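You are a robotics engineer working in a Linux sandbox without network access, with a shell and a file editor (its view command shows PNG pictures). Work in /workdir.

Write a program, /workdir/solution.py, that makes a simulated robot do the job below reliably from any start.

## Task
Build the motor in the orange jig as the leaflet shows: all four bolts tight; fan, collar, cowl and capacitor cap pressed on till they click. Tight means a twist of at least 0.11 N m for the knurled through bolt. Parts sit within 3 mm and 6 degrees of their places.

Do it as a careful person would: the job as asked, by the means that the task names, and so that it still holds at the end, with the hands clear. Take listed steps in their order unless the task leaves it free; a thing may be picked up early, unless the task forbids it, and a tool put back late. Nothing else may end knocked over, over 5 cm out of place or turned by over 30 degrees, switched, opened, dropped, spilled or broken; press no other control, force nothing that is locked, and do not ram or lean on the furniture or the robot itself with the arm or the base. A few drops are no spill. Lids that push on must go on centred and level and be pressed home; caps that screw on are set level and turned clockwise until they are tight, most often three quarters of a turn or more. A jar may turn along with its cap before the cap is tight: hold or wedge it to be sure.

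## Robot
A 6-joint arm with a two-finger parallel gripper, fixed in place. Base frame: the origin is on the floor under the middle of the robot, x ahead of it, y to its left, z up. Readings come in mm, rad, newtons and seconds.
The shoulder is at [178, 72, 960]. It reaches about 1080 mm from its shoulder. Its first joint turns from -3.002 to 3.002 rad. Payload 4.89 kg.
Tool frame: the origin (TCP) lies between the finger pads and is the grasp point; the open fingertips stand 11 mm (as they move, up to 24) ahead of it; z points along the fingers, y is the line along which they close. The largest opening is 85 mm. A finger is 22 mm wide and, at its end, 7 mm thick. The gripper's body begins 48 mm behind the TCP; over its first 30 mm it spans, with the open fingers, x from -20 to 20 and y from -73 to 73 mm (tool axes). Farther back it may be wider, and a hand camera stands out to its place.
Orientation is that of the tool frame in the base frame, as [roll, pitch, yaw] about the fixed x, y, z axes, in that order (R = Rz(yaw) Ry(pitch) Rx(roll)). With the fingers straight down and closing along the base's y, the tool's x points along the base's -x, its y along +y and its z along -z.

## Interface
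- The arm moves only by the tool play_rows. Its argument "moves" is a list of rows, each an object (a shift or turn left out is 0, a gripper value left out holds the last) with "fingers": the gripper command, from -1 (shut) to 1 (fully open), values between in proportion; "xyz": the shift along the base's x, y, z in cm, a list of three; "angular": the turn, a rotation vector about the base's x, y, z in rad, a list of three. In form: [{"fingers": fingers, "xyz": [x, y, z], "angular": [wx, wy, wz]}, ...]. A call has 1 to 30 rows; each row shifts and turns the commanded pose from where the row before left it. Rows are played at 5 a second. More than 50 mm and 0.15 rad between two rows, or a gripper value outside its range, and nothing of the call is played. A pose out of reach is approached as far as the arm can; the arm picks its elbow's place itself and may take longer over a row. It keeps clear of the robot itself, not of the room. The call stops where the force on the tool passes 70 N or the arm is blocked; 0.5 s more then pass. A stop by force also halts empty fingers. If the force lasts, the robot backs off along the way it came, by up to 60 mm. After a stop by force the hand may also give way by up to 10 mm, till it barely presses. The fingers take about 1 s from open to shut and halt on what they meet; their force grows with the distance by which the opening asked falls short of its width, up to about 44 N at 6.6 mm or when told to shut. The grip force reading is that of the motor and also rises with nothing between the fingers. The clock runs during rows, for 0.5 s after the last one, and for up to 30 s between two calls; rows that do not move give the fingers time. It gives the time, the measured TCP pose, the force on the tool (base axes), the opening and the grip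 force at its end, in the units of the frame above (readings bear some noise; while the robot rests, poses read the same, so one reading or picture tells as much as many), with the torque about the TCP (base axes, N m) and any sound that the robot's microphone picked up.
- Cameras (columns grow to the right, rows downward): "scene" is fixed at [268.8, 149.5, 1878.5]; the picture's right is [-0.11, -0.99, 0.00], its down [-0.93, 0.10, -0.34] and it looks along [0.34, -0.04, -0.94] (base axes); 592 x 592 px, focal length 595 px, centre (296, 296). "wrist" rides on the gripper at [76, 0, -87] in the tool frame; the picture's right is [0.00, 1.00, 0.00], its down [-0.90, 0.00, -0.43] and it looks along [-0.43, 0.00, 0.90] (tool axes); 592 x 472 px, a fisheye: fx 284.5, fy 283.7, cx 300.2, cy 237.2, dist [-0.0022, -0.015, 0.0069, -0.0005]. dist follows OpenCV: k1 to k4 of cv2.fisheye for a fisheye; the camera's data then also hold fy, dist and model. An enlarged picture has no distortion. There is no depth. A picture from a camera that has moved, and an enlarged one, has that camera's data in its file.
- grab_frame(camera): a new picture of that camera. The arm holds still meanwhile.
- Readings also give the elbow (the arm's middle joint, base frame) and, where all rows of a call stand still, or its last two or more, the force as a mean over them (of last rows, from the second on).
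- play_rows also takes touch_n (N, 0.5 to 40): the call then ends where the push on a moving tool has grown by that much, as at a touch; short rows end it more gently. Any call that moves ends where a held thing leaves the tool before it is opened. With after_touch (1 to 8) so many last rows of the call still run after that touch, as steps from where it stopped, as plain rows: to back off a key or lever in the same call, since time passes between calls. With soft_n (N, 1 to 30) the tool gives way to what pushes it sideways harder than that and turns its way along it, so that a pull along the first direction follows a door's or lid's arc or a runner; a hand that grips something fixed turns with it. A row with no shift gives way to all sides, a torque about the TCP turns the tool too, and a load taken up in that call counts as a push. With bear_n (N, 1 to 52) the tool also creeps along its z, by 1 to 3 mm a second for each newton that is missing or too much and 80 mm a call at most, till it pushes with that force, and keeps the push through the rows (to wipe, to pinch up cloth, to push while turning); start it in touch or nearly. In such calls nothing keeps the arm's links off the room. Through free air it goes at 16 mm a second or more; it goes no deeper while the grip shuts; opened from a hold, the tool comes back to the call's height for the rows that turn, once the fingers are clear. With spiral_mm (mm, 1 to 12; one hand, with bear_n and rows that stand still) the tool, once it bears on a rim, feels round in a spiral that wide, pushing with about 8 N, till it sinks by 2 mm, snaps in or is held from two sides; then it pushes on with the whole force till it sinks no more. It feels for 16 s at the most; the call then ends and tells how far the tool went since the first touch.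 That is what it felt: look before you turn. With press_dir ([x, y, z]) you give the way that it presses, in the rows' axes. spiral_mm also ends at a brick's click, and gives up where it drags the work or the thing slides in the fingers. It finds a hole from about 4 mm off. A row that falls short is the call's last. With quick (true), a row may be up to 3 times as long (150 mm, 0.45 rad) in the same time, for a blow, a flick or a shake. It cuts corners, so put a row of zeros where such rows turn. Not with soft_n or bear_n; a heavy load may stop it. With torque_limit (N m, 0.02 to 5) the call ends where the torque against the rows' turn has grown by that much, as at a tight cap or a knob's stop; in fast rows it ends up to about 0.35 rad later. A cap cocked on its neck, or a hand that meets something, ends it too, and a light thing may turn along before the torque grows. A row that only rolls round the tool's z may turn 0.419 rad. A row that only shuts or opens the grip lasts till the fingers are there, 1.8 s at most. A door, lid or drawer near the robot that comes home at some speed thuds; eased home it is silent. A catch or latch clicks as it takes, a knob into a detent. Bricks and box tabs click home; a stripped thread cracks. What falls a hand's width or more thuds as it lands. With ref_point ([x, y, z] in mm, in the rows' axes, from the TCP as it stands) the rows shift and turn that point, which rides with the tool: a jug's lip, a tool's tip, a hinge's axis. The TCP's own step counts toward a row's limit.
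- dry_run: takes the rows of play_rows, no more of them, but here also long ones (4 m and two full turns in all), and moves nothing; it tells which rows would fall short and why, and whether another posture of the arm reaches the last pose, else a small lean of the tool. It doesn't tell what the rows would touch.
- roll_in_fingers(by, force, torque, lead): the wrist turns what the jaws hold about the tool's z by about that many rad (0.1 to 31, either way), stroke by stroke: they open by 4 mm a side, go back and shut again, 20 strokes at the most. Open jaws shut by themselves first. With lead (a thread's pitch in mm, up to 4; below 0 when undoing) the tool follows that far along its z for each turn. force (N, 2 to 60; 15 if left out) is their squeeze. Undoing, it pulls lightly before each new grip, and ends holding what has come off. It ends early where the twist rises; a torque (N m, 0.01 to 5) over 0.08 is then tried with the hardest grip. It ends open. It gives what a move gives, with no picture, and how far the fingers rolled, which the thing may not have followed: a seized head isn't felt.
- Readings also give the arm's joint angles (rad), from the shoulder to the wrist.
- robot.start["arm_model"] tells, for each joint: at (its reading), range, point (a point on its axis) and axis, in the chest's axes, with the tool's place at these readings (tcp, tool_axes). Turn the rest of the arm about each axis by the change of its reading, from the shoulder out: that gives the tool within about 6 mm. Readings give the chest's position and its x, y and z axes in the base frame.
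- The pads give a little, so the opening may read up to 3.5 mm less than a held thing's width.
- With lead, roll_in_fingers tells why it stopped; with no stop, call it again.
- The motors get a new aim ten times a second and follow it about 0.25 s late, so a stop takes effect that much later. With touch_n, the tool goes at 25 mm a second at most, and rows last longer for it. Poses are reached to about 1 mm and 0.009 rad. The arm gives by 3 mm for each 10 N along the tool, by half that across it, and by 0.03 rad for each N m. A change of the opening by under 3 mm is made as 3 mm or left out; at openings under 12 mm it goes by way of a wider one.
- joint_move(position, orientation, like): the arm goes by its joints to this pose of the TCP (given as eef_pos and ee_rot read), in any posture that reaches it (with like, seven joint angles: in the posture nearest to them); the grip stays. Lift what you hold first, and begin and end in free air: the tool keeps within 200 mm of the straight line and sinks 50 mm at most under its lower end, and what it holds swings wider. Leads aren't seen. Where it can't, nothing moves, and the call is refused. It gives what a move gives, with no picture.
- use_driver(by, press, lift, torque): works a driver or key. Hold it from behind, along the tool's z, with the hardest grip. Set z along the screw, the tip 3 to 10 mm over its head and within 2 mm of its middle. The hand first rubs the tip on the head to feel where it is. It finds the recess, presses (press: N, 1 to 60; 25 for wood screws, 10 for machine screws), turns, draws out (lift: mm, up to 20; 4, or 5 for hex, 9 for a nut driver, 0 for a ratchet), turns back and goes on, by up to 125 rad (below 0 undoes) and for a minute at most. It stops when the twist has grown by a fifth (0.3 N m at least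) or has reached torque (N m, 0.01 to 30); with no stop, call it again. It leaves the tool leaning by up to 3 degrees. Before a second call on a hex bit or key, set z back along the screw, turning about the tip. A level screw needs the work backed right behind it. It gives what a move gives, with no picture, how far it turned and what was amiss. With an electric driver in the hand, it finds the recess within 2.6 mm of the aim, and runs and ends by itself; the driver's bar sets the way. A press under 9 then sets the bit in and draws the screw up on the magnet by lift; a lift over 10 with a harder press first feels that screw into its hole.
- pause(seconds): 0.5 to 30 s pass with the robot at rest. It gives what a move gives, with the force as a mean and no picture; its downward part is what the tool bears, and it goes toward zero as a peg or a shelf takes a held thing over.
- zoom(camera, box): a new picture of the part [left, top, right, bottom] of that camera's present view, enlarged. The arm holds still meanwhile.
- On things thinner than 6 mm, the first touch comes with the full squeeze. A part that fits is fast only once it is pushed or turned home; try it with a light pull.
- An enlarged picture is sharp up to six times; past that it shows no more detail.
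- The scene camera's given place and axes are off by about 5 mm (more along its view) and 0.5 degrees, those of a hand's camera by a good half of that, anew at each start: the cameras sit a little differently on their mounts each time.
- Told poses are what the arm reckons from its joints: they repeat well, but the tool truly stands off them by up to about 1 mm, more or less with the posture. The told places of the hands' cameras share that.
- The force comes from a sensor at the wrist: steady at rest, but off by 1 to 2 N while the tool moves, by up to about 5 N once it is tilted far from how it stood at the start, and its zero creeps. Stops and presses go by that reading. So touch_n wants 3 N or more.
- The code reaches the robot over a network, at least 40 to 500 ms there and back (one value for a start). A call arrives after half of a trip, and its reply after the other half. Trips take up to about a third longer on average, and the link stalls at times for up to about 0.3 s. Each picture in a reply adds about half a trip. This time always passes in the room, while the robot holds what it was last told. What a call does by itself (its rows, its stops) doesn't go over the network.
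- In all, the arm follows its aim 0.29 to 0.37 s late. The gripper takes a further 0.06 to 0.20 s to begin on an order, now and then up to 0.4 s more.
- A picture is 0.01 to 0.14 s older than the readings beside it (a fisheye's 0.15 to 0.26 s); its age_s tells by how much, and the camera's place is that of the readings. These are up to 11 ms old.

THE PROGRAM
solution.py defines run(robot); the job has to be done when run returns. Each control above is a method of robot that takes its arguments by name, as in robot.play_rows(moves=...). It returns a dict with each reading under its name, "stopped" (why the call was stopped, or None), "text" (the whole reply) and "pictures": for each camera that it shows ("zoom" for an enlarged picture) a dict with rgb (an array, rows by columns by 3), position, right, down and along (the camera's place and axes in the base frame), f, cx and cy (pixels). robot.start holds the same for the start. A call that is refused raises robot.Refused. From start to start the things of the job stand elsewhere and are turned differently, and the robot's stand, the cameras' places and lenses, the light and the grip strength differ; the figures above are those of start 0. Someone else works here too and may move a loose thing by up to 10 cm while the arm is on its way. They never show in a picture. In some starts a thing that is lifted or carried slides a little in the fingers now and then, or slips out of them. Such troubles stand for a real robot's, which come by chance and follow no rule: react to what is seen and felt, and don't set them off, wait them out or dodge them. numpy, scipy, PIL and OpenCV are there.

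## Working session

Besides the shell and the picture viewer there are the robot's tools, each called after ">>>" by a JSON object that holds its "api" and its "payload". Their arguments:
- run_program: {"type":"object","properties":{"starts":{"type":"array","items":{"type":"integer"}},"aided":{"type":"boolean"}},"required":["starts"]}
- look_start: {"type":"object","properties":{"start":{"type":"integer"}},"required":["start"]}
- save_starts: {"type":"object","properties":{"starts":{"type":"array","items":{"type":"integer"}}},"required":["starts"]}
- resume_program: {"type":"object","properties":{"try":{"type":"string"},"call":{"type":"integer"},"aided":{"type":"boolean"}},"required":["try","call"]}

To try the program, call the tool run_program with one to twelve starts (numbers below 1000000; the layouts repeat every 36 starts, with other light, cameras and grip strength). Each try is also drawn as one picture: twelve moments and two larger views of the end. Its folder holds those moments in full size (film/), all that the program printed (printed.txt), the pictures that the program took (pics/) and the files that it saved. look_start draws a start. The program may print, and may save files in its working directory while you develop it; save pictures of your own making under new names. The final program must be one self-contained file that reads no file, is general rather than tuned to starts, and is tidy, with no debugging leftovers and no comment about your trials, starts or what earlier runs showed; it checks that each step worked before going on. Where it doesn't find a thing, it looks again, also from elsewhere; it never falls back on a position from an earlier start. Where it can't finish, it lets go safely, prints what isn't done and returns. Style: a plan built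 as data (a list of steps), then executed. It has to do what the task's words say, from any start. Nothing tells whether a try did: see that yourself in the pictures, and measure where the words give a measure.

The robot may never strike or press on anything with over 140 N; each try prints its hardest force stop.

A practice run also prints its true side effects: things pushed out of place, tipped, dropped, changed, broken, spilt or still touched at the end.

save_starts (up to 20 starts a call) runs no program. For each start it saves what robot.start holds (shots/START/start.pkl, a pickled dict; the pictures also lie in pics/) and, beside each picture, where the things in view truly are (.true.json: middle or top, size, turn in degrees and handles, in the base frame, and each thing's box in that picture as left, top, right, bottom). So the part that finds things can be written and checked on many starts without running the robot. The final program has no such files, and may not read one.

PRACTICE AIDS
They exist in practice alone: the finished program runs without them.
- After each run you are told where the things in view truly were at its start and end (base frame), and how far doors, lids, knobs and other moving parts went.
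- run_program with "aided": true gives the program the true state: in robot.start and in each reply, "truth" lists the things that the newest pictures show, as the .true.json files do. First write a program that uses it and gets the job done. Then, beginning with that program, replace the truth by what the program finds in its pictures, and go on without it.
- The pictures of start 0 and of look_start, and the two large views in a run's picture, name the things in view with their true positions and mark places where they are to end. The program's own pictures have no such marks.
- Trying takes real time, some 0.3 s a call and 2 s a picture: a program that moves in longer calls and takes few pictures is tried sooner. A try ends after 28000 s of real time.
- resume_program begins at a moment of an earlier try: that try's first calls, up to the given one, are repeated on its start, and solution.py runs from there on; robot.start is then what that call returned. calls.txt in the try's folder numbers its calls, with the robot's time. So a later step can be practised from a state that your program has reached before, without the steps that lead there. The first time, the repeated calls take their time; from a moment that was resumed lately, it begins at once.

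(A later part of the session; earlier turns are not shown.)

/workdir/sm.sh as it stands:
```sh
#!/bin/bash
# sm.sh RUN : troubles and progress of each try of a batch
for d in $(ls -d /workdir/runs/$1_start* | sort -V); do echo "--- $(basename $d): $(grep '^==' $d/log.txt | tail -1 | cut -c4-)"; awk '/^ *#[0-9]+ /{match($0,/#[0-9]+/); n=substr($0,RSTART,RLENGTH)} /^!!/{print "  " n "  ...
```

```bash
cd /workdir && ./sm.sh 036
```

```text
--- 036_start2: rotor at call 145, clock 275.2, real 339, cpu 61
3   #155 rotor: a part slipped out of the fingers
7   #308 rotor: not to be seen: rotor
1   #995 Not done: rotor, sleeve
--- 036_start4: sleeve at call 187, clock 282.5, real 347, cpu 53
3   #196 sleeve: a part slipped out of the fingers
7   #242 sleeve: there is no room to take the sleeve
1   #398 Not done: sleeve, rear bearing, washer, rear shield, capacitor, capacitor cap, hands clear
--- 036_start5: hands clear at call 597, clock 1389.3, real 1952, cpu 531
1   #78 front shield: a part slipped out of the fingers
1   #177 sleeve: a part slipped out of the fingers
1   #239 rear shield: a part slipped out of the fingers
2   #271 bolt 1: a part slipped out of the fingers
1   #334 bolt 1: the bolt is not where it was
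1   #385 bolt 1: the bolt is not on its seat
1   #397 bolt 2: a part slipped out of the fingers
2   #433 bolt 3: a part slipped out of the fingers
1   #508 bolt 4: a part slipped out of the fingers
1   #529 bolt 4: the bolt is not where it was
1   #552 bolt 4: the fingers missed the bolt
1   #598 The motor is built.
--- 036_start6: hands clear at call 331, clock 534.4, real 658, cpu 78
2   #177 rotor: a part slipped out of the fingers
1   #288 capacitor: a part slipped out of the fingers
1   #332 The motor is built.
--- 036_start8: hands clear at call 603, clock 1445.0, real 1923, cpu 464
2   #224 bolt 1: a part slipped out of the fingers
2   #271 bolt 1: the bolt is not where it was
1   #325 bolt 1: the bolt is not on its seat
2   #335 bolt 2: a part slipped out of the fingers
1   #402 bolt 3: a part slipped out of the fingers
1   #433 bolt 3: the bolt is not where it was
2   #475 bolt 4: a part slipped out of the fingers
2   #523 bolt 4: the bolt is not where it was
1   #588 bolt 4: the bolt does not sit right
1   #604 The motor is built.
--- 036_start14: capacitor at call 356, clock 585.8, real 679, cpu 81
3   #160 sleeve: a part slipped out of the fingers
1   #240 washer: a part slipped out of the fingers
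1   #263 washer: the fingers missed the washer
1   #286 washer: a part slipped out of the fingers
1   #308 washer: the fingers missed the washer
1   #318 washer: there is no room to take the washer
3   #366 capacitor: a part slipped out of the fingers
7   #492 capacitor: the capacitor does not go in
1   #1037 Not done: capacitor, capacitor cap, hands clear
```

```bash
cd /workdir && f() { awk '/dropped on purpose/{n++} n>='$2 runs/036_start$1/log.txt | grep -v '^      #\|hold-loose' | uniq | cut -c1-165 | head -$3; }; f 4 3 9; echo; awk '/== capacitor at/{p=1} p' runs/036_start14/log.txt | awk '/dropped on purpose/{n++} n>=2' | grep -v '^      #\|hold-loose' | uniq | cut -c1-165 | head -42
```

```text
   ** dropped on purpose at [550.25 552.88 127.66]
!! sleeve: a part slipped out of the fingers
   #236 scan sleeve: moved [-0.43  0.56 -0.  ] [ 0.  -0.   0.6] share 0.85 at [629.9 627.8   8. ] ERR [-0.2  0.3 -0.3] tilt 90
   #242 size sleeve: moved [14.01 13.25 -0.  ] [ -0.   -0.  179.7] share 0.51 at [643.9 641.    8. ] ERR [ 0.   0.5 -0.3] tilt 90
!! sleeve: there is no room to take the sleeve
   #246 scan sleeve: moved [ 1.99 -2.5   0.14] [ 2.2  1.7 -9. ] share 0.81 at [644.  640.7   8.1] ERR [ 0.2  0.2 -0.3] tilt 90
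   #252 size sleeve: moved [-0.28  0.01 -0.16] [-2.3 -1.5  0.1] share 0.68 at [643.7 640.8   8. ] ERR [-0.1  0.2 -0.3] tilt 90
!! sleeve: there is no room to take the sleeve
   #256 scan sleeve: moved [-0.37  0.28 -0.  ] [ 0.  -0.   4.2] share 0.83 at [630.  627.4   8. ] ERR [-0.1 -0.  -0.3] tilt 90

   ** dropped on purpose at [601.22 534.2   71.37]
!! capacitor: a part slipped out of the fingers
   #398 scan capacitor: moved [-0.08 -0.34 -0.  ] [ 0. -0.  0.] share 0.75 at [605.9 545.6  12.5] ERR [-0.5 -0.2 -0.3] tilt 90
   #399 scan capacitor: moved [-0.03 -0.43 -0.  ] [ 0.  -0.   0.1] share 0.73 at [605.8 545.6  12.5] ERR [-0.5 -0.2 -0.3] tilt 90
   #400 scan capacitor: moved [ 2.98  2.57 -0.  ] [-0. -0.  0.] share 0.26 at [630.6 567.6  -0. ] ERR [ 3.6  3.6 14.7] tilt 90
   #406 size capacitor: moved [ 0.48  0.34 -0.01] [-0.  0. -0.] share 0.79 at [606.3 546.   12.5] ERR [-0.   0.1 -0.3] tilt 90
   grasp capacitor 1.2 0.0 25
   #408 locate capacitor: moved [-0.03 -0.09  0.01] [-0.  0. -0.] share 0.88 at [606.3 545.9  12.5] ERR [-0.   0.  -0.3] tilt 90
   #410 locate capacitor: moved [-0.04  0.11  0.01] [-0.   0.   0.1] share 0.88 at [606.3 546.   12.5] ERR [-0.1  0.2 -0.3] tilt 90
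   ** dropped on purpose at [607.61 545.88  31.  ]
!! capacitor: a part slipped out of the fingers
   #420 scan capacitor: moved [-0.22 -0.34 -0.27] [ 0.6 -0.4 -0.1] share 0.84 at [603.9 548.1  12.2] ERR [-0.4 -0.9  0.7] tilt 90
   #426 size capacitor: moved [0.36 0.14 0.25] [-0.6  0.4  0.1] share 0.49 at [604.3 548.2  12.5] ERR [-0.  -0.7  0.7] tilt 90
   grasp capacitor 1.2 0.0 25
   #428 locate capacitor: moved [-0.27  0.04 -0.  ] [ 0. -0. -0.] share 0.86 at [604.  548.2  12.5] ERR [-0.3 -0.7  0.6] tilt 90
   #430 locate capacitor: moved [ 0.28  0.01 -0.01] [-0.  0.  0.] share 0.82 at [604.3 548.2  12.5] ERR [-0.  -0.6  0.6] tilt 90
   #434 hold capacitor: moved [-0.    0.08 -0.24] [-0.  -0.  -0.2] share 0.80 at [604.4 547.8  26.3] ERR [ 0.1 -0.   0.4] tilt 90
   #436 hold capacitor: moved [-0.04  0.08  0.04] [ 0.  -0.1  0. ] share 0.75 at [573.9 585.8  90.8] ERR [ 0.9 -0.4  0.5] tilt 0
   lowered 14.36 [-0.22 -0.41] [ 5.6 -2.1 -1.8]
   #439 hold capacitor: moved [-0.05  0.07  0.02] [-0.1  0.1 -0. ] share 0.94 at [573.9 584.1  65.4] ERR [-0.  -0.9  0. ] tilt 0
   lowered 14.28 [0.35 0.4 ] [ 5.2 -0.9 -2.3]
   lowered 14.66 [0.08 0.34] [ 7.5 -3.2 -1.7]
   lowered 14.38 [ 0.86 -0.47] [ 5.4 -1.5 -1.7]
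   #451 hold capacitor: moved [-0.05  0.02  0.05] [-0. -0.  0.] share 0.93 at [575.  584.   65.4] ERR [ 0.1 -0.1  0.1] tilt 0
   lowered 14.61 [-0.2 -0.2] [ 6.  -0.8 -1.5]
   lowered 22.47 [-0.86  0.33] [ 7.2 -2.1 -2. ]
   lowered 19.05 [-0.31 -1.09] [ 4.8 -1.2 -3.1]
   #462 hold capacitor: moved [ 0.2   0.08 -0.02] [ 0.  -0.2  0.1] share 0.89 at [574.1 583.4  70. ] ERR [0.9 0.1 0.7] tilt 1
   lowered 24.93 [1.14 2.64] [ 4.4 -1.3 -2.3]
   lowered 23.45 [-0.48  0.97] [ 5.1 -1.4 -3.6]
   lowered 24.49 [2.37 1.64] [ 4.9 -1.8 -3.8]
   #477 hold capacitor: moved [-0.1  -0.05  0.03] [-0.1  0.1 -0. ] share 0.91 at [576.5 586.   75.5] ERR [0.5 0.  0.2] tilt 0
   lowered 25.16 [-2.04 -0.55] [ 5.8 -1.3 -2.4]
   lowered 14.48 [ 1.26 -0.65] [ 5.8 -1.3 -1.4]
   lowered 22.26 [ 0.44 -1.31] [ 5.2 -1.2 -3.5]
   #488 hold capacitor: moved [ 0.02 -0.02 -0.  ] [-0. -0.  0.] share 0.95 at [574.7 583.1  73.3] ERR [ 0.6  0.  -0.1] tilt 0
   lowered 24.88 [-1.88  1.96] [ 5.1 -1.7 -1.8]
!! capacitor: the capacitor does not go in
   #496 hold capacitor: moved [ 0.01  0.07 -0.11] [-0.  -0.1 -0.1] share 0.81 at [604.9 548.5  56.1] ERR [ 0.6 -0.4  0.3] tilt 90
   lowered -0.45 [-0.04 -0.46] [-0.5  0.6  0.6]
   #504 scan capacitor: moved [-0.14 -0.13 -0.5 ] [-0.2 -1.1 -0.4] share 0.82 at [603.6 548.   12. ] ERR [0.2 0.1 0.5] tilt 90
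   #510 size capacitor: moved [ 0.27 -0.15  0.47] [ 0.2  1.1 -0. ] share 0.61 at [603.8 547.8  12.5] ERR [ 0.5 -0.   0.6] tilt 90
```

```bash
cd /workdir && awk '/== washer at/{p=1} /== rear shield/{p=0} p' runs/036_start14/log.txt | grep -v 'hold-loose' | uniq | grep -v "play_  .*w [38][2-5]" | cut -c1-150 | sed -n '6,62p'
```

```text
      #236 377s play_  [678.5 363.3 775.7] F [0.2, -0.5, 1.3] w 23.5  
      #237 378s play_  [678.4 363.4 790.1] F [0.2, 0.3, -0.5] w 23.5  
   #238 hold washer: moved [0.03 0.04 0.03] [ 0. -0. -0.] share 0.71 at [678.6 363.7  28.5] ERR [ 0.6 -0.3 -0.4] tilt 0
      #239 382s play_  [556.5 491.6 807.4] F [0.9, -0.4, -0.2] w 37.2  
      #240 383s play_  [556.6 491.6 807.5] F [0.8, -0.4, -0.5] w 0.0  
   ** dropped on purpose at [556.78 491.94  45.86]
!! washer: a part slipped out of the fingers
      #241 385s pause {'seconds': 1.0} [556.6 491.6 807.5] F [1.1, -0.5, -0.3] w 0.0  
   #246 scan washer: moved [ 0.5  -0.08  0.85] [ -0.1 -24.1   2.4] share 0.77 at [586.  444.9   0.8] ERR [-0.4 -0.1  0.9] tilt 0
   #247 scan washer: moved [  3.62   0.09 -15.03] [  1.9 -17.4   1.5] share 0.77 at [586.2 444.9  -1.1] ERR [-0.1 -0.1 -1. ] tilt 0
   #253 size washer: moved [-0.21  0.22  1.06] [-2.  17.4 -0.4] share 0.71 at [585.9 445.1  -0. ] ERR [-0.1  0.1  0.1] tilt 0
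   grasp washer 0.5 3.07 24
   #255 locate washer: moved [-0.13 -0.15 -0.01] [-0.  0.  0.] share 0.72 at [585.8 445.   -0. ] ERR [-0.2 -0.   0.1] tilt 0
   #257 locate washer: moved [ 0.2   0.21 -0.06] [-0.  0.  0.] share 0.71 at [586.  445.2  -0.1] ERR [0.  0.2 0.1] tilt 0
      #258 415s play_ {'touch_n': 7} [584.3 444.3 767.6] F [1.0, -1.5, -0.7] w 32.8  
      #259 416s play_ {'touch_n': 3} [584.1 444.1 765.9] F [1.3, -1.5, -0.7] w 32.8 {'stopped in row 4': "the force on the tool changed by as much as 
      #260 417s play_  [584.2 443.9 766.3] F [1.8, -2.0, 0.5] w 25.5  
      #261 419s play_  [584.  443.6 767. ] F [1.0, -2.1, 2.1] w 22.4  
      #262 420s play_  [584.1 443.5 767.4] F [2.5, -0.9, 2.0] w 0.0 {'stopped in row 1': 'the held thing left the tool; the commanded pose is now the 
!! washer: the fingers missed the washer
   #267 scan washer: moved [-0.04 -0.11  1.32] [  7.1 -10.7  -0.7] share 0.85 at [587.3 444.9   1.3] ERR [ 0.1 -0.2  1.5] tilt 0
   #273 size washer: moved [ 0.33  0.07 -1.41] [-6.9 10.7 -0.5] share 0.50 at [587.7 445.   -0.1] ERR [ 0.7 -0.   0.1] tilt 0
   grasp washer 0.5 3.07 24
   #275 locate washer: moved [-0.24  0.07  0.12] [ 0. -0. -0.] share 0.74 at [587.4 445.1   0. ] ERR [0.4 0.1 0.2] tilt 0
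   #277 locate washer: moved [ 0.13 -0.15 -0.06] [-0.  0.  0.] share 0.74 at [587.5 444.9  -0. ] ERR [ 0.5 -0.1  0.1] tilt 0
      #278 450s play_ {'touch_n': 7} [585.1 443.5 768.5] F [1.4, -0.4, -1.5] w 33.2  
      #279 452s play_ {'touch_n': 3} [585.5 443.5 765.9] F [1.2, -1.4, -0.7] w 33.2 {'stopped in row 4': "the force on the tool changed by as much as 
      #280 453s play_  [585.5 443.4 766.3] F [2.2, -1.7, 0.4] w 26.0  
      #281 454s play_  [585.3 443.2 766.5] F [1.6, -1.2, -0.2] w 23.1  
      #282 455s play_  [585.3 443.2 766.5] F [2.1, -1.4, 1.6] w 23.1  
      #283 456s play_  [585.5 444.2 779.6] F [1.9, -1.1, -1.2] w 23.1  
   #284 hold washer: moved [ 0.22 -0.12  0.03] [-0.1 -0.   0.1] share 0.66 at [588.1 445.5  13.1] ERR [ 0.1 -0.5  0.3] tilt 0
      #285 460s play_  [541.5 583.7 942.3] F [1.8, -0.3, -1.0] w 36.7 {'heard': 'thud'} 
      #286 462s play_  [542.  583.4 942.3] F [2.1, -1.0, -1.8] w 0.0  
   ** dropped on purpose at [544.39 585.03 175.79]
!! washer: a part slipped out of the fingers
      #287 463s pause {'seconds': 1.0} [542.  583.3 942.3] F [2.1, -1.3, -1.8] w 0.0  
   #292 scan washer: moved [ 0.4  -0.22 -0.49] [  2.7 -14.8  -0.3] share 0.85 at [565.  540.8  -0.5] ERR [-0.3 -0.3 -0.4] tilt 0
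   #298 size washer: moved [-0.15  0.25  0.4 ] [-2.7 14.8 -0.3] share 0.59 at [564.8 541.   -0.1] ERR [-0.2  0.   0.1] tilt 0
   grasp washer -0.5 -3.07 24
   #300 locate washer: moved [ 0.43 -0.14  0.23] [-0. -0. -0.] share 0.60 at [565.3 540.9   0.1] ERR [ 0.3 -0.1  0.3] tilt 0
   #302 locate washer: moved [-0.14  0.19  0.12] [-0.  0. -0.] share 0.70 at [565.1 541.1   0.3] ERR [0.1 0.1 0.4] tilt 0
      #303 492s play_ {'touch_n': 7} [566.8 538.6 767.7] F [0.9, -0.2, -1.4] w 32.8  
      #304 494s play_ {'touch_n': 3} [566.9 538.8 766.1] F [1.3, 0.1, 0.0] w 32.8 {'stopped in row 4': "the force on the tool changed by as much as wa
      #305 495s play_  [566.9 538.7 766.6] F [0.7, -0.1, 0.7] w 26.0  
      #306 496s play_  [566.4 538.6 766.5] F [1.0, -0.5, 2.1] w 22.9  
      #307 498s play_  [566.3 539.  767.4] F [1.4, 0.5, -0.6] w 0.0 {'stopped in row 1': 'the held thing left the tool; the commanded pose is now the 
!! washer: the fingers missed the washer
   #312 scan washer: moved [ 0.3   0.24 -0.22] [10.9 -9.9 -0.1] share 0.87 at [564.  541.3  -0.2] ERR [-0.1  0.1 -0.1] tilt 0
   #318 size washer: moved [-0.02 -0.03 -0.28] [-10.9   9.8  -0.1] share 0.64 at [564.  541.2  -0.5] ERR [ 0.   0.2 -0.3] tilt 0
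!! washer: there is no room to take the washer
   #322 scan washer: moved [-0.01 -0.09  0.1 ] [ 0. -0. -0.] share 0.81 at [564.2 541.2   0.1] ERR [0.2 0.2 0.3] tilt 0
   grasp washer 0.75 2.56 24
   #324 locate washer: moved [-0.19 -0.21 -0.06] [-0.  0. -0.] share 0.75 at [564. 541.   0.] ERR [0.  0.  0.2] tilt 0
   #326 locate washer: moved [ 0.43 -0.01  0.32] [ 0.1  0.  -0. ] share 0.72 at [564.4 541.    0.4] ERR [0.4 0.  0.5] tilt 0
      #328 540s play_ {'touch_n': 7} [569.3 532.8 767.2] F [3.1, 0.4, -1.1] w 32.8  
      #329 542s play_ {'touch_n': 3} [569.2 533.  764.8] F [2.2, 0.3, -0.8] w 32.8 {'stopped in row 4': "the force on the tool changed by as much as w
```

```bash
cd /workdir && wc -l src/* && cat faults.json && ls runs | tail -20
```

```text
      0 src/__pycache__
    223 src/a_arm.py
    188 src/b_shapes.py
    250 src/c_vision.py
    166 src/d_bench.py
    112 src/e_finder.py
     31 src/f_eye.py
    329 src/g_hands.py
    204 src/h_scout.py
      5 src/head.txt
    258 src/i_job.py
   1766 totalwc: src/__pycache__: Is a directory
```

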